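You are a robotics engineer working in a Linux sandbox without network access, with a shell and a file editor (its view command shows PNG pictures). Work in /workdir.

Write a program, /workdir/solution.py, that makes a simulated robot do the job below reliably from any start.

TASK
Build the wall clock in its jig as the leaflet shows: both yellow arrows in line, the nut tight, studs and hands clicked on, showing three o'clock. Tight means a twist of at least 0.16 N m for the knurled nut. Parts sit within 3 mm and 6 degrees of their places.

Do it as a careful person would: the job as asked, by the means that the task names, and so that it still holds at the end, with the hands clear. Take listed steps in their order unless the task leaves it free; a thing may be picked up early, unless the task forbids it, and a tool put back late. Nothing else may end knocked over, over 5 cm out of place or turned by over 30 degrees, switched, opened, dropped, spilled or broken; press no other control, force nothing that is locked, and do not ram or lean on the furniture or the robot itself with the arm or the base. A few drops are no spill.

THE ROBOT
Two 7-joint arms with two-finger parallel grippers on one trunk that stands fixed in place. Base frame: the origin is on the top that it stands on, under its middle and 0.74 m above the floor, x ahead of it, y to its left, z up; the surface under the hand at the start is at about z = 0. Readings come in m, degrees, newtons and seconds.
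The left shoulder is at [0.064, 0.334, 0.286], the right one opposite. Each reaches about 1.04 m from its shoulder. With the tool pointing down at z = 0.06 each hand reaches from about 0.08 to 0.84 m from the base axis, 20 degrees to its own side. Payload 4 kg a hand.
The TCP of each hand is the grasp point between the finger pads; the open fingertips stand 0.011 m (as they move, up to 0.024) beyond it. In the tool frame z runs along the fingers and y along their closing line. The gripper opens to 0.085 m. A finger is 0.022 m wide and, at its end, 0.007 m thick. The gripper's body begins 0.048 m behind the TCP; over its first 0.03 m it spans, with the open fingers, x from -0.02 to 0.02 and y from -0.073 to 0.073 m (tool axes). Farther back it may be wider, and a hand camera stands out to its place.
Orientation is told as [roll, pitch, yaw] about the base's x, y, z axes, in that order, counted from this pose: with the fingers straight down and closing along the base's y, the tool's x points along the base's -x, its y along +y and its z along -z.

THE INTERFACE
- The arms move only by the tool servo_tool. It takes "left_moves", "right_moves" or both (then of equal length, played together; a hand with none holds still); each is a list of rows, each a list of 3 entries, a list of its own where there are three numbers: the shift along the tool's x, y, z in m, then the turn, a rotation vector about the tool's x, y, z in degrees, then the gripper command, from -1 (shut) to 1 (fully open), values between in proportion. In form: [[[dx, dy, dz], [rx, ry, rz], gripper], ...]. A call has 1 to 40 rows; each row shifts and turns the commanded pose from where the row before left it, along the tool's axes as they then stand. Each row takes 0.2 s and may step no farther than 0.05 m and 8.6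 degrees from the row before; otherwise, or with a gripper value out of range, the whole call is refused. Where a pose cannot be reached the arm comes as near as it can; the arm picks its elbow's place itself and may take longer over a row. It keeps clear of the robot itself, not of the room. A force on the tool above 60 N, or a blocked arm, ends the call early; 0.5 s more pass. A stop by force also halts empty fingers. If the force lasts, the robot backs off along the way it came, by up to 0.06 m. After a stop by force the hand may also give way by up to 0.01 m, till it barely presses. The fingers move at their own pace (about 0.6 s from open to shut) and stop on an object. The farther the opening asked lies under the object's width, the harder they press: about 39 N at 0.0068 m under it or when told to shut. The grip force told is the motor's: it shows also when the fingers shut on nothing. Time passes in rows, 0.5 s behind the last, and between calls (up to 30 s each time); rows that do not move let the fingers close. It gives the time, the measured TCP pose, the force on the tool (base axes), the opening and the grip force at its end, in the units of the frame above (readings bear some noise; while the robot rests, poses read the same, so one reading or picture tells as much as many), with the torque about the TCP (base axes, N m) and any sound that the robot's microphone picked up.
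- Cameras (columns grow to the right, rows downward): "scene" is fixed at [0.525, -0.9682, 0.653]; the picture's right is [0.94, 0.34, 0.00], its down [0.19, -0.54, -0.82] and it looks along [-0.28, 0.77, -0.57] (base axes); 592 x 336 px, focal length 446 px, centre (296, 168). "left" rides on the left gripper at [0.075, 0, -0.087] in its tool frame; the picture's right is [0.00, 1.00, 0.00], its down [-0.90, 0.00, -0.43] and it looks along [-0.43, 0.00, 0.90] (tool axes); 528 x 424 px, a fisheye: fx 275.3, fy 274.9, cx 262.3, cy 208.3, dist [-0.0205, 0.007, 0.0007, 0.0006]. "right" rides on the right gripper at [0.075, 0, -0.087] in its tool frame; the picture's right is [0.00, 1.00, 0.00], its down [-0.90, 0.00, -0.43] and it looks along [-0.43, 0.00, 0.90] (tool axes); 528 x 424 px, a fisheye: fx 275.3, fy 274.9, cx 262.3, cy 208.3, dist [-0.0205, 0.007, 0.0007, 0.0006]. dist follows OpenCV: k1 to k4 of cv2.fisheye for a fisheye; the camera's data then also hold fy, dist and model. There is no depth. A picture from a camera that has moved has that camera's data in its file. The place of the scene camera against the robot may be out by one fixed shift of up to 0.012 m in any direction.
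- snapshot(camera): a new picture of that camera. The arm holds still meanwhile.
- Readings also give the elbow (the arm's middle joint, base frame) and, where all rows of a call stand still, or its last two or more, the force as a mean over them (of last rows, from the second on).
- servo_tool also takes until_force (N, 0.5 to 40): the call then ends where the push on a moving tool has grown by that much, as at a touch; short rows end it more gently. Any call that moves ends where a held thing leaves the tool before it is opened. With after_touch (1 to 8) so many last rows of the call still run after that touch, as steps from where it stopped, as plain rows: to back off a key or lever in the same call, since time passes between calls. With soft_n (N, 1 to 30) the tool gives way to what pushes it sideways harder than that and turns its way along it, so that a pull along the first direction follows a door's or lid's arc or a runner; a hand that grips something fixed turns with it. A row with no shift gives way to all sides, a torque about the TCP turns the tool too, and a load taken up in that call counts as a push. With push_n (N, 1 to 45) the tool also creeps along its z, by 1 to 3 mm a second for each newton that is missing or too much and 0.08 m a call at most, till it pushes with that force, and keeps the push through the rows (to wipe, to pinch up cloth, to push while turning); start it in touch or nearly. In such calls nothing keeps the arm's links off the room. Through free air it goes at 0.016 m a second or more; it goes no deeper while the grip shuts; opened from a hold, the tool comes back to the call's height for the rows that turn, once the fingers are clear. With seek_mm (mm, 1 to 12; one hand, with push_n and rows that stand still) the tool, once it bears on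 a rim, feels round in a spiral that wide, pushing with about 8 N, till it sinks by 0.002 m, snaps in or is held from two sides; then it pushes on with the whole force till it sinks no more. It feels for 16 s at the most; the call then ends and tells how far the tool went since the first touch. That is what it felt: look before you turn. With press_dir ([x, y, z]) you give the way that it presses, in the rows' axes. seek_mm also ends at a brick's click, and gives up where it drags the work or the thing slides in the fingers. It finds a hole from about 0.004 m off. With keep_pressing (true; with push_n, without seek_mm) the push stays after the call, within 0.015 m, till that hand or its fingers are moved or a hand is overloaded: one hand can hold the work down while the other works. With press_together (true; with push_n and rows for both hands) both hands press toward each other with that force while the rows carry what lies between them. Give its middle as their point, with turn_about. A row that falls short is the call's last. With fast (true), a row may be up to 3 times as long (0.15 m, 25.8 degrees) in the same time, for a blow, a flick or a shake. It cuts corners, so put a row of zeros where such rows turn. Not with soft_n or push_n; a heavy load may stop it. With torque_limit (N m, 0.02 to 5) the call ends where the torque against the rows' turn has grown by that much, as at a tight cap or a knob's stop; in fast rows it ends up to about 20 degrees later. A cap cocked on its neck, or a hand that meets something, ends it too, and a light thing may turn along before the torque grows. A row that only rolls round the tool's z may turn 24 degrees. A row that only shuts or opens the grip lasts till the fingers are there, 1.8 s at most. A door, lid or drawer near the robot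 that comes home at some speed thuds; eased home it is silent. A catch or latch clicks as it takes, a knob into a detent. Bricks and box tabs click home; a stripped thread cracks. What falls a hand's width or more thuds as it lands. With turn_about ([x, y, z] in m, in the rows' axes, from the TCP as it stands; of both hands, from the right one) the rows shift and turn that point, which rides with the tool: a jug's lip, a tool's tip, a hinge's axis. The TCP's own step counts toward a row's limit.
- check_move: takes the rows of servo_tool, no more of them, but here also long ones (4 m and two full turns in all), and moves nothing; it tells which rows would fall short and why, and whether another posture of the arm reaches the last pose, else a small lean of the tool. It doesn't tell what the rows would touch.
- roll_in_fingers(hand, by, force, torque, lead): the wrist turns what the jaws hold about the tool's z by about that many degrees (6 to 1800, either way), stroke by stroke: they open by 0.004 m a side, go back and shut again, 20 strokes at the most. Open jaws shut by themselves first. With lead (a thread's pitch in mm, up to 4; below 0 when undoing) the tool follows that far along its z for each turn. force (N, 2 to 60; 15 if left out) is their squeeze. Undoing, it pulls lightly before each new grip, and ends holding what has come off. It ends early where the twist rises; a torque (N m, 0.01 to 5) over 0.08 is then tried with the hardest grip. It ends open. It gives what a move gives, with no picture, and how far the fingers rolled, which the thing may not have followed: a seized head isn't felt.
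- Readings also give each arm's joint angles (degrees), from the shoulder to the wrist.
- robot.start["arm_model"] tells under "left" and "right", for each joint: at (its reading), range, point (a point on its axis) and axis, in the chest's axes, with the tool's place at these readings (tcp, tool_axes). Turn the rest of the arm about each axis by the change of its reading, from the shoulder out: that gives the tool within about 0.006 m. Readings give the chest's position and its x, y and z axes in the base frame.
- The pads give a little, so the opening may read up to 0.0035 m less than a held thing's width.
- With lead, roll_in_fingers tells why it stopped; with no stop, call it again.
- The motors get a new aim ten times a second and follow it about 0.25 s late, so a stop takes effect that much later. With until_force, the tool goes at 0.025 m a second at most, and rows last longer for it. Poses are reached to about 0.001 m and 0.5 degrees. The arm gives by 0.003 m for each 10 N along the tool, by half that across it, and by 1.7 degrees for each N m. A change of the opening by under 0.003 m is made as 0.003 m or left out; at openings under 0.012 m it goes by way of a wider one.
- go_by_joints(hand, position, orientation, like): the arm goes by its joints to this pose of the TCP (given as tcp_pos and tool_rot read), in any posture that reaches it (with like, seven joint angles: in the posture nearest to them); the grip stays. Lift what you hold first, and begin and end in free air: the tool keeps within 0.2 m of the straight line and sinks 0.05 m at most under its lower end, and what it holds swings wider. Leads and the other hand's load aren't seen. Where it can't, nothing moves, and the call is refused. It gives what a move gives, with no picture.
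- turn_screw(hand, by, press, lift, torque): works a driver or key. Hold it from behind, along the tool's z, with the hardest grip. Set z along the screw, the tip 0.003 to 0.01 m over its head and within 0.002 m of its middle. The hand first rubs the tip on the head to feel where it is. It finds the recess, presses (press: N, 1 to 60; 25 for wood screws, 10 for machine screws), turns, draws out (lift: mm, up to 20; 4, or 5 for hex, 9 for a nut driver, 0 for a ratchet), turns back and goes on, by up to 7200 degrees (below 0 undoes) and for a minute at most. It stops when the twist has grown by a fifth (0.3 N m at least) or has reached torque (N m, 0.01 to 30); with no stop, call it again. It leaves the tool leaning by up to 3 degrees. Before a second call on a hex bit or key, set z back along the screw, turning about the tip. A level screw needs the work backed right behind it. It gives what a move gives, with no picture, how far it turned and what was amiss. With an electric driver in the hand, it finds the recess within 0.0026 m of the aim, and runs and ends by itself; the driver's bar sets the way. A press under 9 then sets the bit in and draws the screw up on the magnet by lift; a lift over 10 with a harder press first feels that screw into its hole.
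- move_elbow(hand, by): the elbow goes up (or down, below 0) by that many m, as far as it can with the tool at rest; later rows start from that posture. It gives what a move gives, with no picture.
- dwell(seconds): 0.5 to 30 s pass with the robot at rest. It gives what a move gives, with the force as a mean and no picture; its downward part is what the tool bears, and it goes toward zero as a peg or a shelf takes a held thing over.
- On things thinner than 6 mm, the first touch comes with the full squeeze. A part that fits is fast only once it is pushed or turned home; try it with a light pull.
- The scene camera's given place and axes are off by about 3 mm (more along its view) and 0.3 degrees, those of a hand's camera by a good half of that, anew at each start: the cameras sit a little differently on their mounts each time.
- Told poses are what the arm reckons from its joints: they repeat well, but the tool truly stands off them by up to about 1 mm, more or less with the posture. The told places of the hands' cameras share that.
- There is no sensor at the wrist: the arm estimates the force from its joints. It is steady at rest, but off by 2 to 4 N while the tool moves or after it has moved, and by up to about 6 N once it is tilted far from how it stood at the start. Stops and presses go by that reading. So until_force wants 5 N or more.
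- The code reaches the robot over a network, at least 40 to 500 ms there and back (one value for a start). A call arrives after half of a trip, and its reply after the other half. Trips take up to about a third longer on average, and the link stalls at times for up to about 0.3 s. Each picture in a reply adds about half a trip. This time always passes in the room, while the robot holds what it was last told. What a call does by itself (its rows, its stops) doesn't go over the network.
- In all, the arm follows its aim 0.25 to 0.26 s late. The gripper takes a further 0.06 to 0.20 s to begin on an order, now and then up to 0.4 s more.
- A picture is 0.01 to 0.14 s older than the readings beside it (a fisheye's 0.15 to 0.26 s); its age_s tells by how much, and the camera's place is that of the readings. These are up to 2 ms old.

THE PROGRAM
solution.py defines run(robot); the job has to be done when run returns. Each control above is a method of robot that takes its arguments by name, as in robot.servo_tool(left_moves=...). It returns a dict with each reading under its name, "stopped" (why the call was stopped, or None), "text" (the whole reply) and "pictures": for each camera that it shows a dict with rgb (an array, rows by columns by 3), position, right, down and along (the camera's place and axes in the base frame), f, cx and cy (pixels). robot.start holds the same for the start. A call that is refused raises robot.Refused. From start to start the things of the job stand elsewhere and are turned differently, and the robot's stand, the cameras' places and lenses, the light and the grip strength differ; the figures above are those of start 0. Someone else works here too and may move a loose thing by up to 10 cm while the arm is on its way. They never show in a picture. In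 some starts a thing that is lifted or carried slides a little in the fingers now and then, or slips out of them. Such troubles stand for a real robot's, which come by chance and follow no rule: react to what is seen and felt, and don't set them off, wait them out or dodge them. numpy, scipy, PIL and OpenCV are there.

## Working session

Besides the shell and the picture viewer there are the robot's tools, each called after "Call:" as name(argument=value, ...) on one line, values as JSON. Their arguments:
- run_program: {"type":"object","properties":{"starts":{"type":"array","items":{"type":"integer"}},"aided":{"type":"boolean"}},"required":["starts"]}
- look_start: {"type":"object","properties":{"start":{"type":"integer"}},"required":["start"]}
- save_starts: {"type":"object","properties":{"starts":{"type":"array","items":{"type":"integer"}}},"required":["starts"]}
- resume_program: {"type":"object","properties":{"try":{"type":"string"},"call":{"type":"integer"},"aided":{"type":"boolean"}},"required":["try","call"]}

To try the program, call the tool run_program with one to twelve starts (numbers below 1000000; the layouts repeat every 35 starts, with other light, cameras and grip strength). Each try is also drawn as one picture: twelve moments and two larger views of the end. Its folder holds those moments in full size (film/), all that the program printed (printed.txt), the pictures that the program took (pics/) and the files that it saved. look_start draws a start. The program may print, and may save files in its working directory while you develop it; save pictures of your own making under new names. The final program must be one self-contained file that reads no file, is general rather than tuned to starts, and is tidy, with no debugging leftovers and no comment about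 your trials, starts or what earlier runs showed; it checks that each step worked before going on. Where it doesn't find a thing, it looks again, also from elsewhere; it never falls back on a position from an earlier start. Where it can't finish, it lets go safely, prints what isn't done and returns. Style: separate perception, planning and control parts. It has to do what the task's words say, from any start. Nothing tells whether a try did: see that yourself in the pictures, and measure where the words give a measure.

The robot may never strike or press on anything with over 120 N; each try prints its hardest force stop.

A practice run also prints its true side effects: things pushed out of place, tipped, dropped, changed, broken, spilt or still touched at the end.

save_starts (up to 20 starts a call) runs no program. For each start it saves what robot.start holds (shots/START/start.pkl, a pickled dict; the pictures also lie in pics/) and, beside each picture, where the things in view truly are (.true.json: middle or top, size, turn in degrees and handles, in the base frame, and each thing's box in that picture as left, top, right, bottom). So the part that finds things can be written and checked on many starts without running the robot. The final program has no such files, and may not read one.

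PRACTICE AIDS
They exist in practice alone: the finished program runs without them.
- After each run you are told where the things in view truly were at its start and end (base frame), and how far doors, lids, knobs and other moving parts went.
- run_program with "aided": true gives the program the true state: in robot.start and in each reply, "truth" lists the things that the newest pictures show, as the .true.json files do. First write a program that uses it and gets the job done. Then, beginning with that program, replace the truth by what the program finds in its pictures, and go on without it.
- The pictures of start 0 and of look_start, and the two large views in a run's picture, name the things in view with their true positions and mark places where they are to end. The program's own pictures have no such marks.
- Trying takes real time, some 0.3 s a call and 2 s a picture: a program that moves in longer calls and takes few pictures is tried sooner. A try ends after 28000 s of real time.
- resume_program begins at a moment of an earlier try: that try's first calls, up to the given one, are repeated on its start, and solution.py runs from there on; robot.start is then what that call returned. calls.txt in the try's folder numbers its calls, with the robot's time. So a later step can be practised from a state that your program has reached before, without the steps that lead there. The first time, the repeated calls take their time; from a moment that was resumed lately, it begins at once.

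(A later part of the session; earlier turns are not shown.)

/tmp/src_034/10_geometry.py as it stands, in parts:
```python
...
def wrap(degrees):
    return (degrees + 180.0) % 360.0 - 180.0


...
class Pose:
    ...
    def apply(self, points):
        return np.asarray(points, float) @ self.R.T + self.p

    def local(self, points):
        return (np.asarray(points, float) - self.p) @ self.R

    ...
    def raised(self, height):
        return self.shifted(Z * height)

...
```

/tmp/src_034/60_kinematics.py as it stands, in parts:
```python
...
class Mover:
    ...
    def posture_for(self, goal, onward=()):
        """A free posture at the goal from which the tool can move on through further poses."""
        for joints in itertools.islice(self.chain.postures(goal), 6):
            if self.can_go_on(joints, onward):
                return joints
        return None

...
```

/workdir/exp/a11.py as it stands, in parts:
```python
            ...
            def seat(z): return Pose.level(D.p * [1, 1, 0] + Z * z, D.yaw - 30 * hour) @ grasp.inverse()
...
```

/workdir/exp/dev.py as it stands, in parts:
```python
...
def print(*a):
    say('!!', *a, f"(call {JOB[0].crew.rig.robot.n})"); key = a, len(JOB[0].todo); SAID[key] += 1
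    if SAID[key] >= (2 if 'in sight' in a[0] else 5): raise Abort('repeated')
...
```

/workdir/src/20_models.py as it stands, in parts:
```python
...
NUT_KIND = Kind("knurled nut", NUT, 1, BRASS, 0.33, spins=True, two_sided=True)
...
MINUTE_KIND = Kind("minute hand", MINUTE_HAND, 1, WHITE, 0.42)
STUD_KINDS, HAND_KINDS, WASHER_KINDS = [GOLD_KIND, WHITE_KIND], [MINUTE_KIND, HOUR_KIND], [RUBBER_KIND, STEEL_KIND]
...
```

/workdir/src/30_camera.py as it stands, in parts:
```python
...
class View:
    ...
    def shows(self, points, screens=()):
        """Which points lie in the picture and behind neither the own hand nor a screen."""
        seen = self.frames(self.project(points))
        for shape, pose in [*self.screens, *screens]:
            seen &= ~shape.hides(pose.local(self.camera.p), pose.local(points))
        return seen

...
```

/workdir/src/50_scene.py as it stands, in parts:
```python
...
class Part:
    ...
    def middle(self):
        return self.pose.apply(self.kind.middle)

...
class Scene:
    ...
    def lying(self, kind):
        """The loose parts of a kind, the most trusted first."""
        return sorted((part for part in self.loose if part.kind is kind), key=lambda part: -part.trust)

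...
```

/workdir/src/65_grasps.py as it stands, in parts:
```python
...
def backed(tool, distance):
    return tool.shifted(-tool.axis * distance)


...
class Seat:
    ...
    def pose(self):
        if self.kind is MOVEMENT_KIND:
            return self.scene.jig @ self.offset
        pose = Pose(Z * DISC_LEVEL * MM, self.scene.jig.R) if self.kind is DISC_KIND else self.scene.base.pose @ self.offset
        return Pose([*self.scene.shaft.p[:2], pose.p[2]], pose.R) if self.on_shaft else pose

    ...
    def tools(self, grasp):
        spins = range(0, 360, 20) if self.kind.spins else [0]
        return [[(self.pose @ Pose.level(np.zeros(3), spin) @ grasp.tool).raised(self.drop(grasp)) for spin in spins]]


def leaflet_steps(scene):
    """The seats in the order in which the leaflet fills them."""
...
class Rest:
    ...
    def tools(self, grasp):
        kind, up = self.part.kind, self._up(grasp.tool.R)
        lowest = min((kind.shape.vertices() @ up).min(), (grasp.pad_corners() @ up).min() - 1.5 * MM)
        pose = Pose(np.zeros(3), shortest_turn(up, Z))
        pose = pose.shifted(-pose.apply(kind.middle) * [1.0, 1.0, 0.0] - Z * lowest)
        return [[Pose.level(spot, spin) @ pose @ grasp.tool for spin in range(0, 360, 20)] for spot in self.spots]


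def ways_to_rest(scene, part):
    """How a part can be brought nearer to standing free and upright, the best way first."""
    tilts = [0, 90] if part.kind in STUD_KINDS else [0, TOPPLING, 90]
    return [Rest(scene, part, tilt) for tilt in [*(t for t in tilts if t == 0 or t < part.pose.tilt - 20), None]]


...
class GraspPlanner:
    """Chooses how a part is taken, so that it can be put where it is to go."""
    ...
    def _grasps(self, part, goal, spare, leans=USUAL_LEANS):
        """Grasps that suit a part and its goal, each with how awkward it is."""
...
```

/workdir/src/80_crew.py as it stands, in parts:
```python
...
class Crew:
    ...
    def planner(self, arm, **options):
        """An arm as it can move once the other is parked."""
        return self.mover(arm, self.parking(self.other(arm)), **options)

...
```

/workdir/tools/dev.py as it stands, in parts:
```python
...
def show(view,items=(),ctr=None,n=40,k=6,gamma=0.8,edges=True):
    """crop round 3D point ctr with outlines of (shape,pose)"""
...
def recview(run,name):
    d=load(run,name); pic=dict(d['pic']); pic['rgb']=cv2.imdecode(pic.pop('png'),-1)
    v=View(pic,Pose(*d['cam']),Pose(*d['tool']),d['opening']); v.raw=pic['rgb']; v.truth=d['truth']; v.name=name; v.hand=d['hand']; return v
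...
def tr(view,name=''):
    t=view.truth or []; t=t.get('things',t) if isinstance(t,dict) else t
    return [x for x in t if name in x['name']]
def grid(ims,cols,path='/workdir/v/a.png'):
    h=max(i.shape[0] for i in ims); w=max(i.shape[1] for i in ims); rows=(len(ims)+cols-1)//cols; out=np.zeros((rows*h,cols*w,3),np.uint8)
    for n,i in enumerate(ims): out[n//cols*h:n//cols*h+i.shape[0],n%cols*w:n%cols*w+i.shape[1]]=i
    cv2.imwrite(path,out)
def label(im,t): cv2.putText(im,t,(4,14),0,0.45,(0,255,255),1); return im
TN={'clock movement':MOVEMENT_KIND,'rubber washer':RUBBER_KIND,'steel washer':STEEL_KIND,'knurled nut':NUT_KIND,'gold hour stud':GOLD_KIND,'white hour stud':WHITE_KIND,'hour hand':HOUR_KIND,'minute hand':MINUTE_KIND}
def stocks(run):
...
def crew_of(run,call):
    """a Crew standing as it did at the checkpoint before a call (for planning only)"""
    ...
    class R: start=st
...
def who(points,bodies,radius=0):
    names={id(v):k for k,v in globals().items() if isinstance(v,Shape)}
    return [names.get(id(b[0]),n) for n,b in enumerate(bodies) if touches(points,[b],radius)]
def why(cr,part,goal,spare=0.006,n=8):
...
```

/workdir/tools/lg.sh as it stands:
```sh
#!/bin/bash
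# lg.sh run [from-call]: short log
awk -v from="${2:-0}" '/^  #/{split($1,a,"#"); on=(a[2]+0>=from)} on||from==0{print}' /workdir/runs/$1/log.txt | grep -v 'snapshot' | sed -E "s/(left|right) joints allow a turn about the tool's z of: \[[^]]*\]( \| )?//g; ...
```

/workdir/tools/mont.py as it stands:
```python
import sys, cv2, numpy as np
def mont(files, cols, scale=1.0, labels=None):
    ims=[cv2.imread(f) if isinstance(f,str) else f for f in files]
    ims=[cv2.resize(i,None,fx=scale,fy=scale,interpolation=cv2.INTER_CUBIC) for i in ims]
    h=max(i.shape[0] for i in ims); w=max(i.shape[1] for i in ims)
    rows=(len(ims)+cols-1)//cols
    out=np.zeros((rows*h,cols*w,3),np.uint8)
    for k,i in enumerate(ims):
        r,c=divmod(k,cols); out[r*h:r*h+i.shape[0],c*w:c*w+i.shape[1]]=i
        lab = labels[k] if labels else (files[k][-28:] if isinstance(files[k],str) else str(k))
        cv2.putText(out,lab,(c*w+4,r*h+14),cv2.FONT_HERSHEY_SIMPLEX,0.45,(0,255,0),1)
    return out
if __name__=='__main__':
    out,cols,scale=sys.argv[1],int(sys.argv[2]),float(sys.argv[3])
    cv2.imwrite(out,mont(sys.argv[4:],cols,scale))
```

```bash
cd /workdir && cat > /tmp/w5.py <<'EOF'
exec(open('/workdir/tools/dev.py').read())
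for r,c in (('047_start208',1424),('047_start227',1005)):
    cr=crew_of(r,c); sc=cr.scene; seat=leaflet_steps(sc)[-1]; p=sc.lying(MINUTE_KIND)[0]
    print([(b.kind.name,np.round(sc.jig.local(b.pose.p)*1000,1)) for b in sc.built if b.kind in HAND_KINDS+[NUT_KIND]], np.round(sc.jig.local(seat.pose.p)*1000,1))
    print([(b.kind.name,np.round(sc.jig.local(b.pose.p)*1000,1),round(b.trust,2)) for b in sc.loose])
    why(cr,p,seat)
    pl=GraspPlanner(cr); gs=sorted(pl._grasps(p,seat,0.006),key=lambda g:g[0])
    m=cr.planner(cr.left,but=p)
    for c_,g in gs[:3]:
        T=seat.tools(g)[0][0]; print(round(c_,2),[who(q.apply(g.probes),m.bodies+[m.column]) for q in (T,backed(T,.02).raised(.015),T.raised(seat.hover))],m.posture_for(T.raised(seat.hover),[T]) is not None)
EOF
OMP_NUM_THREADS=1 python3 /tmp/w5.py; grep -v '^ ' runs/047_start230/log.txt | awk '/== minute/{f=1} f' | grep -v '^==' | sed 's/minute hand/mh/g; s/ cpu.*//; s/  */ /g' | cut -c1-150 | head -32
```

```text
[('knurled nut', array([ 0.2,  0.5, 67.4])), ('hour hand', array([ 0.3, -0.2, 83.2]))] [ 0.2  0.6 84.3]
[('minute hand', array([-157.7,   57. ,    0.1]), np.float64(0.69))]
66 grasps
left [('no landing', 64), ("hand {'DISC'}", 2)] bodies 34
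right [('no posture', 64), ("hand {'DISC'}", 2)] bodies 34
0.11 [['HOUR_HAND'], [], []] True
0.11 [['HOUR_HAND'], [], []] True
0.11 [['HOUR_HAND'], [], []] True
[('knurled nut', array([-0.7,  0.1, 67.4])), ('hour hand', array([-0.6, -0.3, 83.2]))] [-0.7  0.1 84.3]
[('minute hand', array([-127.2,  -31.4,    0.1]), np.float64(0.68))]
66 grasps
left [('no landing', 46), ("hand {'DISC'}", 14), ("hand {'JIG', 'DISC'}", 2), ("hand {'DISC', 'GOLD_STUD'}", 2), ("hand {'JIG', 'DISC', 'GOLD_STUD'}", 2)] bodies 34
right [('no posture', 35), ("hand {'DISC'}", 14), ('no landing', 10), ("hand {'JIG', 'DISC'}", 2), ("hand {'DISC', 'GOLD_STUD'}", 2), ("hand {'JIG', 'DISC', 'GOLD_STUD'}", 2), ('hand {34}', 1)] bodies 34
0.11 [['HOUR_HAND'], [], []] True
0.11 [['HOUR_HAND'], [], []] True
0.11 [['HOUR_HAND'], [], []] True
> shove mh@[ -0.6 -155.7 12.4] tilt 38 yaw -83.0 tr 0.68
> stroke left from [ -10.8 -134.2 35.3] way [ 15. -15. 0.] open 0.0 press 0.0
> shoved True
> stock ['v0942', 'v0945'] at [ 5.2 -184.7 14.8]: ['minu 0.68'] mh@[ 10.5 -162.9 12.1] tilt 34 yaw -85.5 tr 0.57
> shove mh@[ 10.5 -162.9 12.1] tilt 34 yaw -85.5 tr 0.57
> stroke left from [ 8.4 -185.7 40.2] way [ 0. 21. -0.] open 0.0 press 0.0
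> shoved True
> stock ['v0953', 'v0956'] at [ 10.9 -192.5 9.9]: ['minu 0.57'] mh@[ 11.3 -162.4 8.1] tilt 0 yaw -90.4 tr 0.47
> shove mh@[ 11.3 -162.4 8.1] tilt 0 yaw -90.4 tr 0.47
> stroke right from [ 11.2 -242.4 32. ] way [ 0. 21. -0.] open 0.0 press 0.0
> shoved True
> stock ['v0966', 'v0969'] at [ 11.1 -191.9 11.7]: ['minu 0.47'] mh@[ 12.4 -159.1 9. ] tilt 8 yaw -91.8 tr 0.46
> shove mh@[ 12.4 -159.1 9. ] tilt 8 yaw -91.8 tr 0.46
> stroke right from [ 12. -181.5 35.2] way [ 0. 21. -0.] open 0.0 press 0.0
> shoved True
> stock ['v0977', 'v0980'] at [ 11.1 -188.8 9.5]: ['minu 0.46'] mh@[ 12.5 -160.1 5. ] tilt 0 yaw -91.9 tr 0.38
> shove mh@[ 12.5 -160.1 5. ] tilt 0 yaw -91.9 tr 0.38
> stroke right from [ 14.6 -178.1 34. ] way [ 0. 21. -0.] open 0.0 press 0.0
> shoved True
> stock ['v0988', 'v0991'] at [ 11.5 -189.6 8.5]: ['minu 0.38'] mh@[ 14.2 -159. 3. ] tilt 14 yaw -91.9 tr 0.44
> shove mh@[ 14.2 -159. 3. ] tilt 14 yaw -91.9 tr 0.44
> stroke right from [ 15.4 -177. 34.4] way [ 0. 21. -0.] open 0.0 press 0.0
> shoved True
> stock ['v0999', 'v1002'] at [ 12.4 -188.4 6.4]: ['minu 0.44'] mh@[ 12.8 -158.3 9.4] tilt 17 yaw -90.3 tr 0.37
> shove mh@[ 12.8 -158.3 9.4] tilt 17 yaw -90.3 tr 0.37
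> stroke right from [ 19.8 -180.7 38.1] way [ 0. 21. -0.] open 0.0 press 0.0
> shoved True
> stock ['v1009', 'v1012'] at [ 13.6 -188. 10.2]: ['minu 0.37'] mh@[ 13.1 -159.1 8.6] tilt 167 yaw -90.6 tr 0.34
> shove mh@[ 13.1 -159.1 8.6] tilt 167 yaw -90.6 tr 0.34
> stroke none
> shoved False
!! Setback: no hand gets at the mh. (call 1012)
```

```bash
cd /workdir && grep -v '^ ' runs/047_start230/log.txt | grep -n -E 'minute|hour' | sed 's/minute hand/mh/g; s/hour hand/hh/g; s/ cpu.*//; s/  */ /g' | cut -c1-200 | head -16; cat > /tmp/w5.py <<'EOF'
exec(open('/workdir/tools/dev.py').read())
r='047_start230'; cr=crew_of(r,932); sc=cr.scene; print(sc.saved['call'])
p=sc.lying(MINUTE_KIND)[0]; print(np.round(sc.jig.R.T@p.pose.R,2),[(b.kind.name,np.round(sc.jig.local(b.pose.p)*1000,1),round(b.trust,2)) for b in sc.loose])
print([(np.round(sc.jig.local(q.p)*1000,1),round(wrap(q.yaw-sc.jig.yaw))) for s,q in sc.fixtures])
for g in ways_to_rest(sc,p): print(g.tilt); why(cr,p,g,0.002)
fs=sorted(glob.glob(f'/workdir/runs/{r}/v*.pkl')); ims=[]
for f in fs:
    n=f[-9:-4]
    if int(n[1:])>946: break
    v=recview(r,n); t=tr(v,'minute hand')
    if t and np.linalg.norm(v.camera.p-p.middle)<0.22 and v.shows(p.middle[None],[])[0]:
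        print(n,np.round(sc.jig.local(np.array(t[0]['centre']))*1000),t[0].get('tilt'),t[0]['yaw']); ims.append(label(show(v,[p.body],p.middle,n=80,k=2),n))
grid(ims[:3]+ims[-3:],3)
EOF
OMP_NUM_THREADS=1 python3 /tmp/w5.py; sed -n 1,74p src/20_models.py
```

```text
2:> stock ['v0049', 'v0052'] at [ -1.6 -179.3 12.2]: ['minu 0.45'] hh@[ -45.6 -156.9 13.3] tilt 48 yaw -87.8 tr 0.68; mh@[ -2.5 -156.2 15.6] tilt 94 yaw -80.2 tr 0.52
4:> stock ['v0061', 'v0064'] at [-100.4 -147.4 12.1]: ['rubb 0.77'] hh@[ -45.6 -156.9 13.3] tilt 48 yaw -87.8 tr 0.68; rubber washer@[ -99.6 -144.5 20.1] tilt 180 yaw 31.9 tr 0.79; steel washer@[ -99.
19:> inventory movement:1 mh:1 hh:1 knurled nut:1 rubber washer:1 steel washer:1 gold stud:4 white stud:8 disc:1 fixtures 4
186:== hh t=2098 call 867
187:> shove hh@[ -45.6 -156.9 13.3] tilt 48 yaw -87.8 tr 0.68
190:== hh t=2116 call 872
191:> stock ['v0875', 'v0878'] at [ -42.4 -175.6 20.5]: ['hour 0.68'] hh@[ -42.8 -157.7 9.9] tilt 15 yaw -97.5 tr 0.65; mh@[ -0.6 -155.7 12.4] tilt 38 yaw -83.0 tr 0.68
192:> move hh@[ -42.8 -157.7 9.9] tilt 15 yaw -97.5 tr 0.65 -> rest None right cost 7.6 slant 46 spare 1.5 w 11.0
193:> confirm v0882 True hh@[ -42.8 -156.6 9.9] tilt 15 yaw -97.7 tr 0.65
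194:== hh t=2164 call 893
195:> stock ['v0896', 'v0899'] at [-184.3 -141.8 9.1]: ['hour 1.00'] hh@[-179.3 -125.4 0.1] tilt 0 yaw -105.1 tr 0.69
196:> move hh@[-179.3 -125.4 0.1] tilt 0 yaw -105.1 tr 0.69 -> hh left cost 1.8 slant 0 spare 6.0 w 14.0
197:> confirm v0905 True hh@[-179.4 -125.6 0.1] tilt 0 yaw -105.6 tr 0.69
198:> load v0913 hh score 0.57 shift [-0. 0. -0.] turn [ 0. -0.7 1.1]
200:> finish hh@[ 0.2 -0.9 85.5] tilt 0 yaw -89.6 tr 1.00
202:> hand v0920 hh score 0.89 yaw -0.3
899
[[ 0.12  0.79  0.61]
 [-0.99  0.1   0.07]
 [-0.01 -0.61  0.79]] [('minute hand', array([  -0.6, -155.7,   12.4]), np.float64(0.68)), ('hour hand', array([-179.3, -125.4,    0.1]), np.float64(0.69))]
[(array([0., 0., 0.]), 0), (array([  77.9, -186.7,    0.2]), 0), (array([ -59.2, -196.6,    0.1]), 0), (array([ 60.5, 215.5,  -0. ]), -45)]
0
0 grasps
right [] bodies 34
left [] bodies 34
None
0 grasps
right [] bodies 34
left [] bodies 34
v0049 [   5. -185.   13.] 90 -37.0
v0052 [   5. -185.   13.] 90 -37.0
v0055 [   5. -185.   13.] 90 -37.0
v0058 [   5. -185.   13.] 90 -37.0
v0064 [   5. -185.   13.] 90 -37.0
v0144 [   5. -185.   13.] 90 -37.0
v0201 [   5. -185.   13.] 90 -37.0
v0256 [   5. -185.   13.] 90 -37.0
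v0271 [   5. -185.   13.] 90 -37.0
v0335 [   5. -185.   13.] 90 -37.0
v0525 [   5. -185.   13.] 90 -37.0
v0561 [   5. -185.   13.] 90 -37.0
v0875 [   5. -185.   13.] 90 -37.0
v0878 [   5. -185.   13.] 90 -37.0
v0882 [   5. -185.   13.] 90 -37.0
v0942 [  14. -192.    5.] 149 44.0
v0945 [  14. -192.    5.] 149 44.0


# ======================================================================================
# Models (sizes in mm; every shape has z up and x toward its arrow, hanger or tip)
# ======================================================================================

POCKET_FLOOR, DISC_LEVEL, SHAFT_TOP = 40.0, 52.0, 91.0
MOVEMENT_HEIGHT = 16.0
DISC_RADIUS, DISC_THICKNESS = 90.0, 14.0
HOUR_RING, ARROW_RING = 74.0, 55.0
PEG_RING = [80.1 * direction(angle)[:2] for angle in range(0, 360, 60)]
HOUR_SPOTS = {hour: HOUR_RING * direction(-30.0 * hour) for hour in range(1, 13)}
RACK_SPOTS = [(x, y) for x in (-42, 0, 42) for y in (-63, -21, 21, 63)]
WASHER_PEGS = [(-40, 52), (-40, 0), (-40, -52)]
HAND_PEGS = [(3, 39), (45, 39)]
RAIL_SPOTS = np.array([(x, 2, 18) for x in (24, 14, 34, 4, 44)]) * MM

JIG = Shape([cylinder(90, (0, 5.2), sides=48), box((-51.5, 51.5), (-51.5, 51.5), (6, POCKET_FLOOR)),
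             box((51, 124), (-19.7, 19.7), (0, 38.6)),
             *[box(x, y, (POCKET_FLOOR, 47)) for x, y in [
                 ((-34, -31), (-31, 31)), ((-31, 31), (-34, -31)), ((-31, 31), (31, 34)),
                 ((31, 34), (-31, -14)), ((31, 34), (14, 31))]],
             box((-11, 11), (89, 111), (0, 3)), box((-11, 11), (-111, -89), (0, 3)),
             cylinder(5, (3, 6), (0, 100), sides=12), cylinder(5, (3, 6), (0, -100), sides=12),
             *[cylinder(5.75, (6, 52), spot, sides=16) for spot in PEG_RING]],
            marks=[([(98.9, -13.8), (120.8, 0), (98.9, 13.8)], 39.3, 1),
                   ([(95.3, -18), (123.3, -18), (123.3, 18), (95.3, 18)], 39.1, 1)], spacing=3)
TRAY = Shape([box((-65, 65), (-75, 75), (0, 8)), box((-8, 58), (-2, 6), (8, 18)),
              *[cylinder(8, (8, 18), spot, sides=16) for spot in WASHER_PEGS],
              *[cylinder(4, (18, 24), spot, sides=12) for spot in WASHER_PEGS],
              *[cylinder(5, (8, 18), spot, sides=12) for spot in HAND_PEGS],
              *[cylinder(radius, (18, 24), spot, sides=8) for radius, spot in zip((2.5, 1.2), HAND_PEGS)]], spacing=3)
RACK = Shape([box((-57, 57), (-78, 78), (0, 12))], holes=RACK_SPOTS, spacing=3)
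PEDESTAL = Shape([cylinder(60, (0, 50))], spacing=10)
LEAFLET = Shape([box((0, 1), (-202.5, 202.5), (22, 312))], spacing=8)
LEAFLET_LEAN = 30.0

# Room that the arms keep out of: the table, the leaflet's stand, and all behind it or far beside it.
TABLE = Shape([box((-2000, 2000), (-2000, 2000), (-100, 0))], spacing=5000)
LEAFLET_STAND = Shape([box((-3, 200), (-210, 210), (18, 320))], spacing=5000)
BACK_WALL = Shape([box((222, 900), (-2000, 2000), (0, 2000))], spacing=5000)
SIDE_WALL = Shape([box((-2000, 2000), (745, 1500), (0, 2000))], spacing=5000)
UNSEEN = Shape([box((200, 2000), (-2000, 2000), (0, 300))], spacing=5000)

MOVEMENT = Shape([Prism([(27.8, -26.3), (27.8, 26.3), (26.3, 27.8), (-26.3, 27.8), (-27.8, 26.3), (-27.8, -26.3),
                         (-26.3, -27.8), (26.3, -27.8)], 1.2, 15.2), box((28, 46), (-10, 10), (3, 4.5)),
                  cylinder(5, (MOVEMENT_HEIGHT, 35), sides=16), cylinder(3.1, (35, 43.5), sides=12),
                  cylinder(1.4, (43.5, 51), sides=8)])
SHAFT = Shape(MOVEMENT.solids[2:], spacing=0.7)
DISC = Shape([cylinder(DISC_RADIUS, (0, DISC_THICKNESS), sides=72)], holes=[spot[:2] for spot in HOUR_SPOTS.values()],
             spacing=1.3)
STUD_RING = Shape([cylinder(5.9 if hour % 3 else 8.7, (DISC_THICKNESS, DISC_THICKNESS + 8.8), spot[:2], sides=16)
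                   for hour, spot in HOUR_SPOTS.items()])
HOLE_RING = Shape([cylinder(4.8, (-0.02, 0))], marks=[(circle(3.3, sides=16)[::-1], 0, 1)], spacing=0.7)
RUBBER_WASHER = Shape([cylinder(13, (0, 2))], marks=[(circle(5.5)[::-1], 2, 1)])
STEEL_WASHER = Shape([cylinder(11.4, (0, 1.6))], marks=[(circle(5.3)[::-1], 1.6, 1)])
NUT = Shape([cylinder(11.7, (0, 7))], marks=[(circle(4.8)[::-1], 7, 1)], creases=0.0)


def stud(radius, height, creases, tone=None):
    return Shape([cylinder(radius, (0, height), tone=tone), cylinder(2.9, (-5, 0), tone="one", sides=12),
                  cylinder(1.9, (-6.5, -5), tone="one", sides=8)], spacing=1, creases=creases)


def clock_hand(length, shoulder, half_width):
    blade = [(5, -3.1), (shoulder, -half_width), (length, 0), (shoulder, half_width), (5, 3.1)]
    return Shape([cylinder(7, (0, 7), tone="one"), Prism(blade, 0, 1.5, "one")])


GOLD_STUD = stud(8.7, 8.5, 0.0)
WHITE_STUD = stud(5.9, 9.0, 0.4, "one")
HOUR_HAND = clock_hand(47, 33, 5.6)
MINUTE_HAND = clock_hand(66, 46, 4.1)
```

View /workdir/v/a.png

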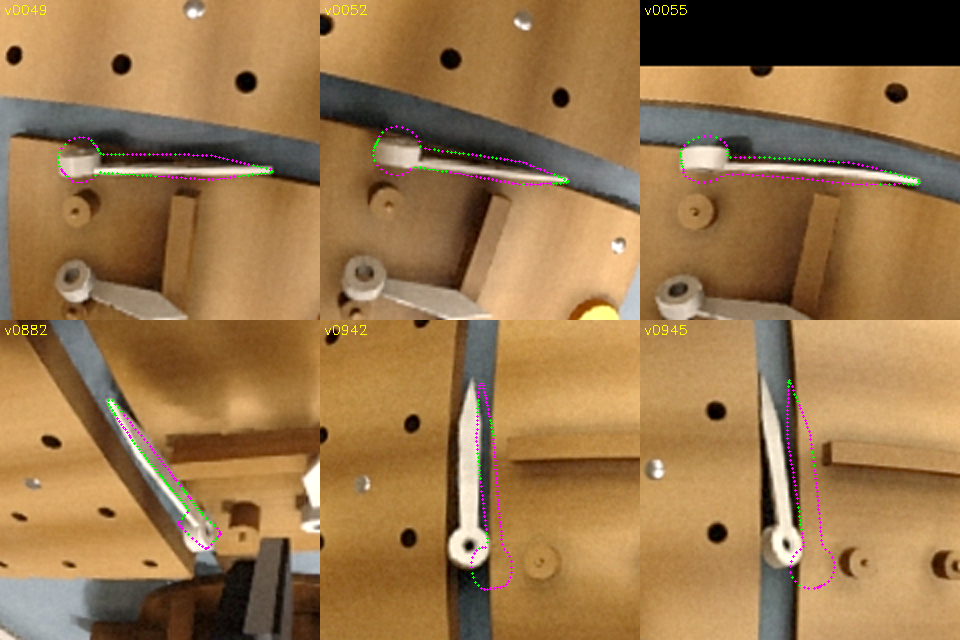

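```bash
cd /workdir && sh tools/lg.sh 047_start207 470 170 | grep -v 'TEXT stops' | head -44 | sed 's/ cpu.*//'; cat tools/see.py
```

```text
 #470 {} t=1045.5 r n=3 p=[273.6 -75.5 134. ] r=[0.0, 0.2, -136.8] F=[0.7, -0.6, 0.4] w=0.0296 g=0.0 
 #471 dwell {'seconds': 0.5} t=1046.7 
> refit v0472 True disc@[ 0.7 -0.8 52. ] tilt 0 yaw -1.7 tr 1.00
 #473 {} t=1048.3 r n=3 p=[273.4 -76. 108.2] r=[0.1, 0.0, -136.8] F=[-0.6, -2.6, 0.6] w=0.0296 g=0.0 
 #474 {'until_force': 6.0} t=1049.8 r n=4 p=[273.9 -75.9 97.5] r=[0.1, 0.1, -136.8] F=[-0.7, -1.2, 1.9] w=0.0291 g=0.1 
 #475 {} t=1050.9 r n=1 p=[273.9 -76.1 97.6] r=[0.1, 0.0, -136.8] F=[-1.1, -1.7, 2.6] w=0.0176 g=22.6 
 #476 {'until_force': 18.0} t=1053.3 r n=10 p=[274.3 -75.6 91.9] r=[0.1, 0.0, -136.8] F=[-0.4, -1.3, 1.2] w=0.0172 g=21.9 STOP9
 #477 {} t=1054.4 r n=1 p=[274.2 -75.7 91.9] r=[0.1, 0.0, -136.8] F=[-0.6, -1.3, 1.0] w=0.0276 g=0.1 
 #478 {} t=1055.5 r n=2 p=[274. -75.6 132.2] r=[0.1, 0.2, -136.8] F=[1.1, 1.5, -1.8] w=0.0276 g=0.1 
> drive home False swing 0.0
 #479 {} t=1056.3 r n=1 p=[273.9 -75.8 132.2] r=[0.1, 0.0, -136.8] F=[0.9, 1.6, -1.7] w=0.0276 g=0.0 
 #480 {} t=1059.8 r n=14 p=[273.8 -75.3 136.8] r=[-0.2, 0.1, -46.7] F=[-1.0, -0.3, 0.3] w=0.0276 g=0.1 
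 #481 dwell {'seconds': 0.5} t=1061.0 
> refit v0482 True disc@[ 0.8 -0.9 52. ] tilt 0 yaw -1.2 tr 1.00
 #483 {} t=1062.8 r n=3 p=[273.2 -75.9 109.4] r=[-0.2, 0.0, -46.8] F=[0.4, -1.4, -0.2] w=0.0276 g=0.1 
 #484 {'until_force': 6.0} t=1064.5 r n=5 p=[273.8 -75.8 97.3] r=[-0.2, 0.0, -46.8] F=[1.1, -1.5, 2.8] w=0.0272 g=0.0 
 #485 {} t=1066.0 r n=1 p=[274.3 -75.1 99.1] r=[0.0, 0.0, -46.8] F=[2.1, -1.5, 5.6] w=0.01 g=22.3 
 #486 {} t=1067.5 r n=1 p=[274.3 -75.2 99.3] r=[-0.2, 0.0, -46.8] F=[1.4, -2.2, 1.0] w=0.0276 g=0.1 
 #487 {} t=1068.5 r n=2 p=[273.4 -76.5 138.4] r=[0.0, 0.1, -46.8] F=[0.4, -2.0, 0.8] w=0.0276 g=0.0 
> drive home False swing 0.0
 #488 {} t=1069.9 r n=1 p=[273.3 -76.4 137.5] r=[-0.1, 0.1, -46.8] F=[0.0, -1.0, 1.0] w=0.0 g=18.8 
 #489 {} t=1071.2 r n=3 p=[273.3 -76.7 149.2] r=[-0.1, 0.0, -46.8] F=[1.9, -0.2, 0.5] w=0.0 g=18.8 
 #490 dwell {'seconds': 0.5} t=1072.3 
> refit v0491 True disc@[ 0.4 -1. 52. ] tilt 0 yaw -1.1 tr 1.00
 #492 {} t=1074.8 r n=3 p=[274.3 -75.9 117.7] r=[-0.1, 0.1, -46.9] F=[0.6, -2.0, 1.3] w=0.0 g=18.5 
 #493 {'until_force': 18.0} t=1078.2 r n=25 p=[274.8 -75.2 107. ] r=[0.5, 0.0, -46.8] F=[1.1, -0.7, 2.5] w=0.0 g=18.7 STOP14
 #494 {} t=1079.1 r n=1 p=[273.5 -76.6 137.4] r=[0.1, 0.2, -46.9] F=[0.1, -0.3, 0.2] w=0.0 g=18.4 
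!! Setback: the stud at 9 isn't felt down on its seat. (call 494)
 #495 {'until_force': 15.0} t=1080.9 r n=4 p=[274.4 -76.7 167.8] r=[0.0, 0.3, -46.9] F=[-0.5, -0.3, -1.1] w=0.0 g=18.4 
== stud at 9 t=1081 call 495
 #496 {} t=1083.3 r n=4 p=[340.6 -61.5 164.8] r=[0.0, 0.2, -46.9] F=[0.3, -1.7, 0.0] w=0.0 g=19.2 
 #497 dwell {'seconds': 0.5} t=1084.5 
 #499 {} t=1086.9 r n=4 p=[ 253.7 -142.7 165. ] r=[-0.2, -0.2, -46.8] F=[0.1, -1.2, 0.5] w=0.0 g=18.4 
 #500 dwell {'seconds': 0.5} t=1088.1 
> stock ['v0498', 'v0501'] at [ 1.9 72.8 77.5]: ['gold 1.00']
> search gold stud missing 1 spared 0
 #502 {} t=1093.3 r n=6 p=[222.8 -65.3 243.8] r=[-0.1, -0.3, -46.8] F=[-0.3, -2.4, 0.3] w=0.0 g=18.3 
 #503 dwell {'seconds': 0.5} t=1094.5 
 #505 {} t=1099.9 r n=14 p=[ 405.2 -185.3 243.6] r=[-0.2, -0.1, -136.8] F=[-0.4, -0.5, -0.1] w=0.0 g=18.7 
 #506 dwell {'seconds': 0.5} t=1101.0 
 #508 {} t=1105.2 r n=8 p=[ 285.1 -216.3 244.1] r=[-0.2, 0.1, 178.5] F=[1.1, -0.8, -0.7] w=0.0 g=18.6 
 #509 dwell {'seconds': 0.5} t=1106.4 
 #511 {} t=1109.8 r n=7 p=[ 373.6 -119.2 160.4] r=[0.0, 0.0, 178.5] F=[-0.5, -0.7, 0.6] w=0.0 g=17.7 
 #512 dwell {'seconds': 0.5} t=1111.0 
"""see.py RUN u,v,z half-size view... : crops round a jig-frame place; with the believed outlines of the checkpoint's fixtures"""
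exec(open('/workdir/tools/dev.py').read())
import os
def jig_of(r):
    fs=glob.glob(f'/workdir/runs/{r}/state*.pkl')
    if fs: return state(r).jig
    L=int(r.split('start')[1])%35
    return Pose.level([.238,.18,0],0) if L in(9,11,21) else Pose.level([.289,-.0937,0],45) if L in(2,3,12,14,24,33) else Pose.level([.324,-.1287,0],45)
if __name__=='__main__':
    ims=[]
    for spec in sys.argv[1:]:
        r,pl,n,names=spec.split(':'); r=r if '_' in r else os.environ.get('R','032')+'_start'+r; J=jig_of(r); c=J.apply(np.array(pl.split(','),float)*MM); n=int(n)
        for nm in names.split(','):
            v=recview(r,'v%04d'%int(nm)); ims.append(label(show(v,[(JIG,J)] if os.environ.get('J') else [],c,n,300/(2*n),gamma=0.7),f'{r[-3:]} {nm}'))
            t=[x for x in tr(v) if apart(np.array(x['centre']),c)<0.03]
            print(r,nm,[(x['name'][:5],np.round(J.local(np.array(x['centre']))*1000,1).tolist(),x['tilt'],round(wrap(x['yaw']-J.yaw))) for x in t])
    grid(ims,4)
```

```bash
cd /workdir && sh tools/lg.sh 047_start207 445 170 | grep -v 'TEXT stops' | head -32 | sed 's/ cpu.*//' | grep -v dwell; R=047 python3 tools/see.py 207:0,73,72:25:472,482,491,498,501 209:-14,71,14:45:$(grep -m3 'at \[ *-35. *62. *12.\]\|at \[20. 62. 12.\]' runs/047_start209/log.txt | head -2 | grep -o "v0[0-9]*" | sed 's/v0*//' | head -3 | paste -sd,)
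```

```text
 #445 {} t=975.8 r n=1 p=[ 268.9 -181.4 91.8] r=[-0.1, -14.7, -151.6] F=[-1.2, -1.7, 3.3] w=0.0296 g=0.0 
 #446 {} t=977.0 r n=3 p=[ 273.4 -178.6 136.3] r=[-0.3, -14.6, -151.5] F=[-0.4, -0.3, -1.0] w=0.0296 g=0.0 
== stud at 9 t=977 call 446
> move gold stud@[ 198.3 -281.1 6.3] tilt 45 yaw 157.8 tr 0.34 -> stud at 9 right cost 2.8 slant 0 spare 6.0 w 17.6
 #447 {} t=979.1 r n=1 p=[ 273.4 -178.7 135.9] r=[-0.3, -14.8, -151.5] F=[-0.2, -1.0, -0.8] w=0.0296 g=0.0 
 #448 {} t=983.1 r n=13 p=[ 616.6 -208.2 56.2] r=[-0.1, 44.8, -157.3] F=[-0.1, -0.1, -0.9] w=0.0296 g=0.0 
> confirm v0450 True gold stud@[ 197.4 -280.9 6.3] tilt 45 yaw 161.3 tr 0.34
 #451 {} t=985.6 r n=1 p=[ 617.6 -211.2 57. ] r=[0.0, 44.8, -154.3] F=[-0.1, -0.9, -1.4] w=0.0296 g=0.1 
 #452 {'until_force': 8.0} t=989.4 r n=15 p=[ 645.4 -197.3 27.2] r=[-0.1, 44.8, -154.3] F=[-0.1, -2.7, -1.1] w=0.0296 g=0.1 
 #453 {'until_force': 6.0} t=991.2 r n=6 p=[ 645.4 -197.5 23.1] r=[-0.1, 44.9, -154.3] F=[-0.6, -3.1, 1.8] w=0.0296 g=0.0 
 #454 {} t=992.7 r n=1 p=[ 645.6 -197.5 23.5] r=[-0.1, 45.2, -154.2] F=[-1.7, -2.3, 3.0] w=0.0176 g=23.0 
 #455 {} t=993.8 r n=2 p=[ 645.7 -197.7 72.1] r=[-0.1, 44.9, -154.3] F=[0.7, -0.4, -1.7] w=0.0176 g=23.0 
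 #456 {} t=997.4 r n=14 p=[273.5 -76.8 125.7] r=[0.1, 0.4, -137.5] F=[2.4, -0.7, -0.1] w=0.0176 g=22.6 
> load v0458 gold stud score 0.18 shift [-1.6 0.1 -0.1] turn [ 0. -1.9 0. ]
> refit v0458 True disc@[ 0.1 -1.1 52. ] tilt 0 yaw -1.8 tr 1.00
 #459 {} t=1000.4 r n=3 p=[272.7 -76.5 100.1] r=[0.1, 0.5, -137.5] F=[0.1, -0.9, 0.7] w=0.0176 g=23.1 
 #460 {'until_force': 18.0} t=1002.6 r n=14 p=[273.7 -75.8 93.4] r=[-0.1, 0.0, -137.5] F=[0.0, 0.0, 2.0] w=0.0176 g=22.7 STOP8
 #461 {} t=1003.5 r n=1 p=[273.4 -76.1 97.1] r=[-0.1, 0.1, -137.5] F=[0.2, -0.5, 0.8] w=0.0176 g=22.9 
 #462 {'push_n': 18.0, 'seek_mm': 4, 'press_dir': [-0.0017453283658983086, 0.0017453257076118663, 0.9999969538288952]} t=1020.8 r n=2 p=[273.6 -76. 92.9] r=[-0.3, 0.4, -1
 TEXT the right tool went since the first touch: [0.0004, 0.0003, -0.0006]
 #463 {} t=1021.7 r n=1 p=[271.4 -77.8 93. ] r=[0.2, 0.0, -137.2] F=[0.7, -0.6, 2.2] w=0.0172 g=22.3 
 #464 {'push_n': 18.0, 'seek_mm': 4, 'press_dir': [2.168404344971009e-19, -0.003490651415223732, 0.9999939076577905]} t=1038.7 r n=2 p=[270.9 -78.1 92.5] r=[-0.2, -0.3, -
 TEXT the right tool went since the first touch: [-0.0005, -0.0004, -0.0003]
 #465 {} t=1040.2 r n=1 p=[270.6 -78.1 92.5] r=[-0.2, -0.3, -137.3] F=[1.5, -0.9, 0.3] w=0.0296 g=0.0 
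 #466 {} t=1041.5 r n=3 p=[270.9 -77.3 135.2] r=[-0.2, 0.0, -137.4] F=[1.4, -0.3, 0.3] w=0.0296 g=0.1 
> refit v0468 True disc@[ 0.2 -1.2 52. ] tilt 0 yaw -1.5 tr 1.00
> onseat ['v0468'] gold stud score 0.28 off [-0.3 0. 10.5] yaw -1.1
> finish gold stud@[ 1.9 72.8 76.5] tilt 0 yaw -59.7 tr 1.00
 #469 {} t=1044.2 r n=1 p=[270.7 -77.5 134.2] r=[-0.2, -0.1, -137.4] F=[1.9, 0.0, 0.5] w=0.0296 g=0.0 
047_start207 472 [('gold ', [-4.6, 74.3, 73.0], 47, 23)]
047_start207 482 [('gold ', [-4.6, 74.3, 73.0], 47, 21)]
047_start207 491 [('gold ', [1.8, 73.6, 74.0], 82, 60)]
047_start207 498 [('gold ', [0.4, 73.6, 74.0], 72, 40)]
047_start207 501 [('gold ', [0.4, 73.6, 74.0], 72, 40)]
047_start209 155 [('gold ', [-13.7, 71.1, 14.0], 0, -2)]
047_start209 158 [('gold ', [-13.7, 71.1, 14.0], 0, -2)]
047_start209 161 [('gold ', [-13.7, 71.1, 14.0], 0, -2)]
```

View /workdir/v/a.png

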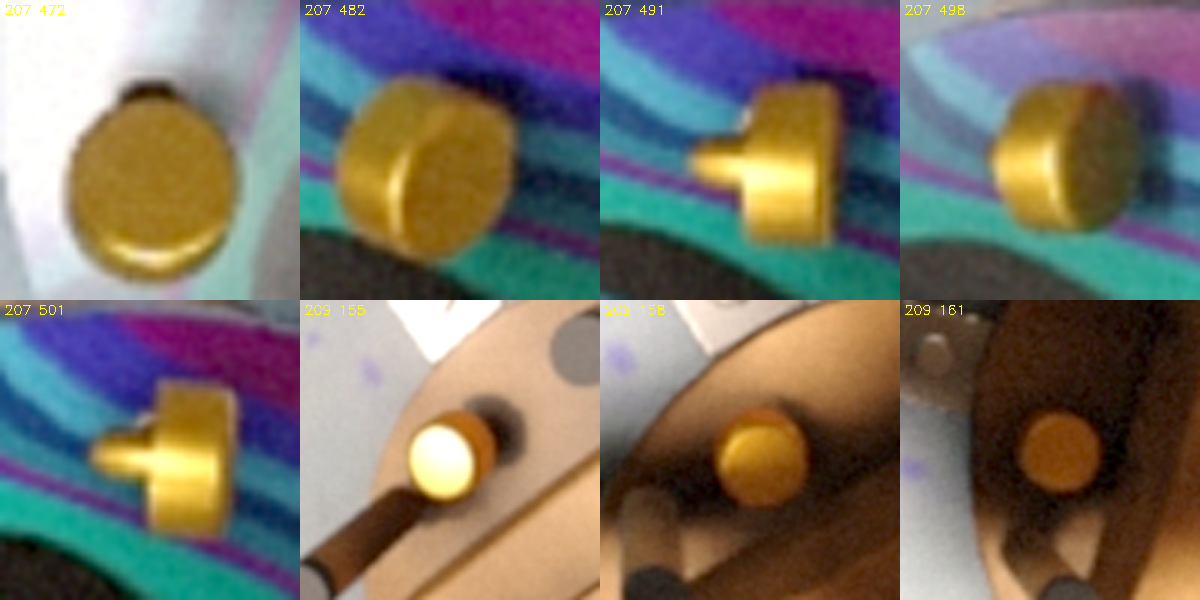

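```bash
cd /workdir && grep -v '^ ' runs/047_start209/log.txt | head -60 | grep -n -E "gold|clear|inventory" | sed 's/ cpu.*//; s/  */ /g' | cut -c1-170 | head -24; grep -v '^ ' runs/047_start209/log.txt | grep 'stock.*\[\]' | sed 's/ cpu.*//; s/  */ /g' | cut -c1-100 | head -8; grep -v '^ ' runs/047_start207/log.txt | grep -m2 "gold stud@\[ *19[0-9]" | cut -c1-250;  grep -v '^ ' runs/047_start218/log.txt | awk '/== stud at 3/{f=1} f' | sed 's/ cpu.*//; s/  */ /g' | cut -c1-170 | head -24
```

```text
5:> stock ['v0064', 'v0067'] at [-157.9 -124.7 12.1]: ['gold 0.60'] rubber washer@[ -99.7 -145.2 20.1] tilt 180 yaw 75.6 tr 0.80; gold stud@[-157.4 -124.9 6.6] tilt 0 yaw
6:> stock ['v0101', 'v0104'] at [-15.9 67.3 12. ]: ['gold 0.43'] gold stud@[-12.6 71.2 11.7] tilt 0 yaw -11.8 tr 0.30
7:> stock ['v0107', 'v0110'] at [-195.8 47.5 12. ]: ['gold 0.43'] gold stud@[-194.1 50. 6.5] tilt 0 yaw 102.1 tr 0.36
14:> inventory movement:1 minute hand:1 hour hand:1 knurled nut:1 rubber washer:1 steel washer:1 gold stud:3 white stud:8 disc:1 fixtures 4
16:> stock ['v0155', 'v0158'] at [20. 62. 12.]: [] gold stud@[-12.8 70.9 11.7] tilt 0 yaw -111.3 tr 0.44
22:== clear t=372 call 188
25:== clear t=409 call 202
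40:> stock ['v0259', 'v0262'] at [20. 62. 12.]: [] gold stud@[-13.1 70.6 11.7] tilt 0 yaw 25.2 tr 0.54
46:== clear t=544 call 292
> stock ['v0149', 'v0152'] at [75. 32. 12.]: [] white stud@[100.7 56.6 6. ] tilt 90 yaw 132.3 tr 0.3
> stock ['v0155', 'v0158'] at [20. 62. 12.]: [] gold stud@[-12.8 70.9 11.7] tilt 0 yaw -111.3 tr 0.4
> stock ['v0161', 'v0164'] at [-35. 62. 12.]: [] 
> stock ['v0167', 'v0170'] at [-62. -0. 12.]: [] 
> stock ['v0173', 'v0176'] at [-35. -62. 12.]: [] 
> stock ['v0179', 'v0182'] at [ 20. -62. 12.]: [] 
> stock ['v0185', 'v0188'] at [ 75. -32. 12.]: [] white stud@[119.6 -78. 6.1] tilt 90 yaw -30.3 tr 0
> stock ['v0253', 'v0256'] at [75. 32. 12.]: [] 
> stock ['v0080', 'v0083'] at [ 193.9 -279.1   12.2]: ['gold 0.71'] gold stud@[ 198.3 -281.1    6.3] tilt 45 yaw 157.8 tr 0.34 cpu 1.3
> stock ['v0130', 'v0133'] at [ 197.3 -334.    12.2]: ['whit 0.53'] gold stud@[ 198.3 -281.1    6.3] tilt 45 yaw 157.8 tr 0.34 cpu 1.2
== stud at 3 t=1239 call 556
> move gold stud@[144.1 -11.6 6.6] tilt 0 yaw -55.6 tr 0.62 -> stud at 3 right cost 1.1 slant 0 spare 6.0 w 17.6
> confirm v0560 True gold stud@[144.3 -11.4 6.6] tilt 0 yaw -43.6 tr 0.62
> load v0568 gold stud score 0.47 shift [-0.2 0. 0. ] turn [-0.1 1.2 0.1]
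> refit v0568 True disc@[-0.4 0.1 52.1] tilt 0 yaw -2.8 tr 1.00
> refit v0578 True disc@[ 0.4 0.2 52.1] tilt 0 yaw -2.3 tr 1.00
> onseat ['v0578'] gold stud score 0.02 off [ 0.4 0. 13.5] yaw -0.4
> onseat ['v0581', 'v0584'] gold stud score 0.01 off [ 0.3 0.2 19.1] yaw 0.0
> onseat ['v0581'] gold stud score 0.01 off [-0.1 -0.1 15.9] yaw 0.2
> onseat ['v0584'] gold stud score 0.03 off [ 0.1 0.4 19.6] yaw 0.2
> onseat ['v0587', 'v0590'] gold stud score 0.01 off [ 0. 0.3 16.3] yaw -0.0
> onseat ['v0587'] gold stud score 0.01 off [-0. 0.3 16.3] yaw 0.1
> onseat ['v0590'] gold stud score 0.01 off [-0.3 0.1 0.1] yaw 0.2
!! Setback: the stud at 3 doesn't show on its seat. (call 590)
== stud at 3 t=1298 call 590
> stock ['v0593', 'v0596'] at [ 3.9 -73.4 66. ]: ['gold 1.00'] gold stud@[ 3. -73.2 72.3] tilt 45 yaw 13.0 tr 0.37
> move gold stud@[-184.1 -148.6 6.7] tilt 0 yaw -166.8 tr 0.51 -> stud at 3 right cost 1.8 slant 12 spare 6.0 w 17.6
> confirm v0600 True gold stud@[-184.1 -148.8 6.7] tilt 0 yaw -172.0 tr 0.51
> load v0607 gold stud score 0.38 shift [-0.2 -0. 0. ] turn [0. 2.6 0.1]
> refit v0607 True disc@[ 0.5 0.1 52.1] tilt 0 yaw -2.2 tr 1.00
> refit v0617 True disc@[-0.1 0.7 52.1] tilt 0 yaw -2.7 tr 1.00
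> onseat ['v0617'] gold stud score 0.63 off [ 0.2 -0.7 0.3] yaw 0.2
> finish gold stud@[ -3.4 -74. 66.5] tilt 0 yaw -61.7 tr 1.00
> refit v0621 True disc@[-0. 0.6 52.1] tilt 0 yaw -2.9 tr 1.00
```

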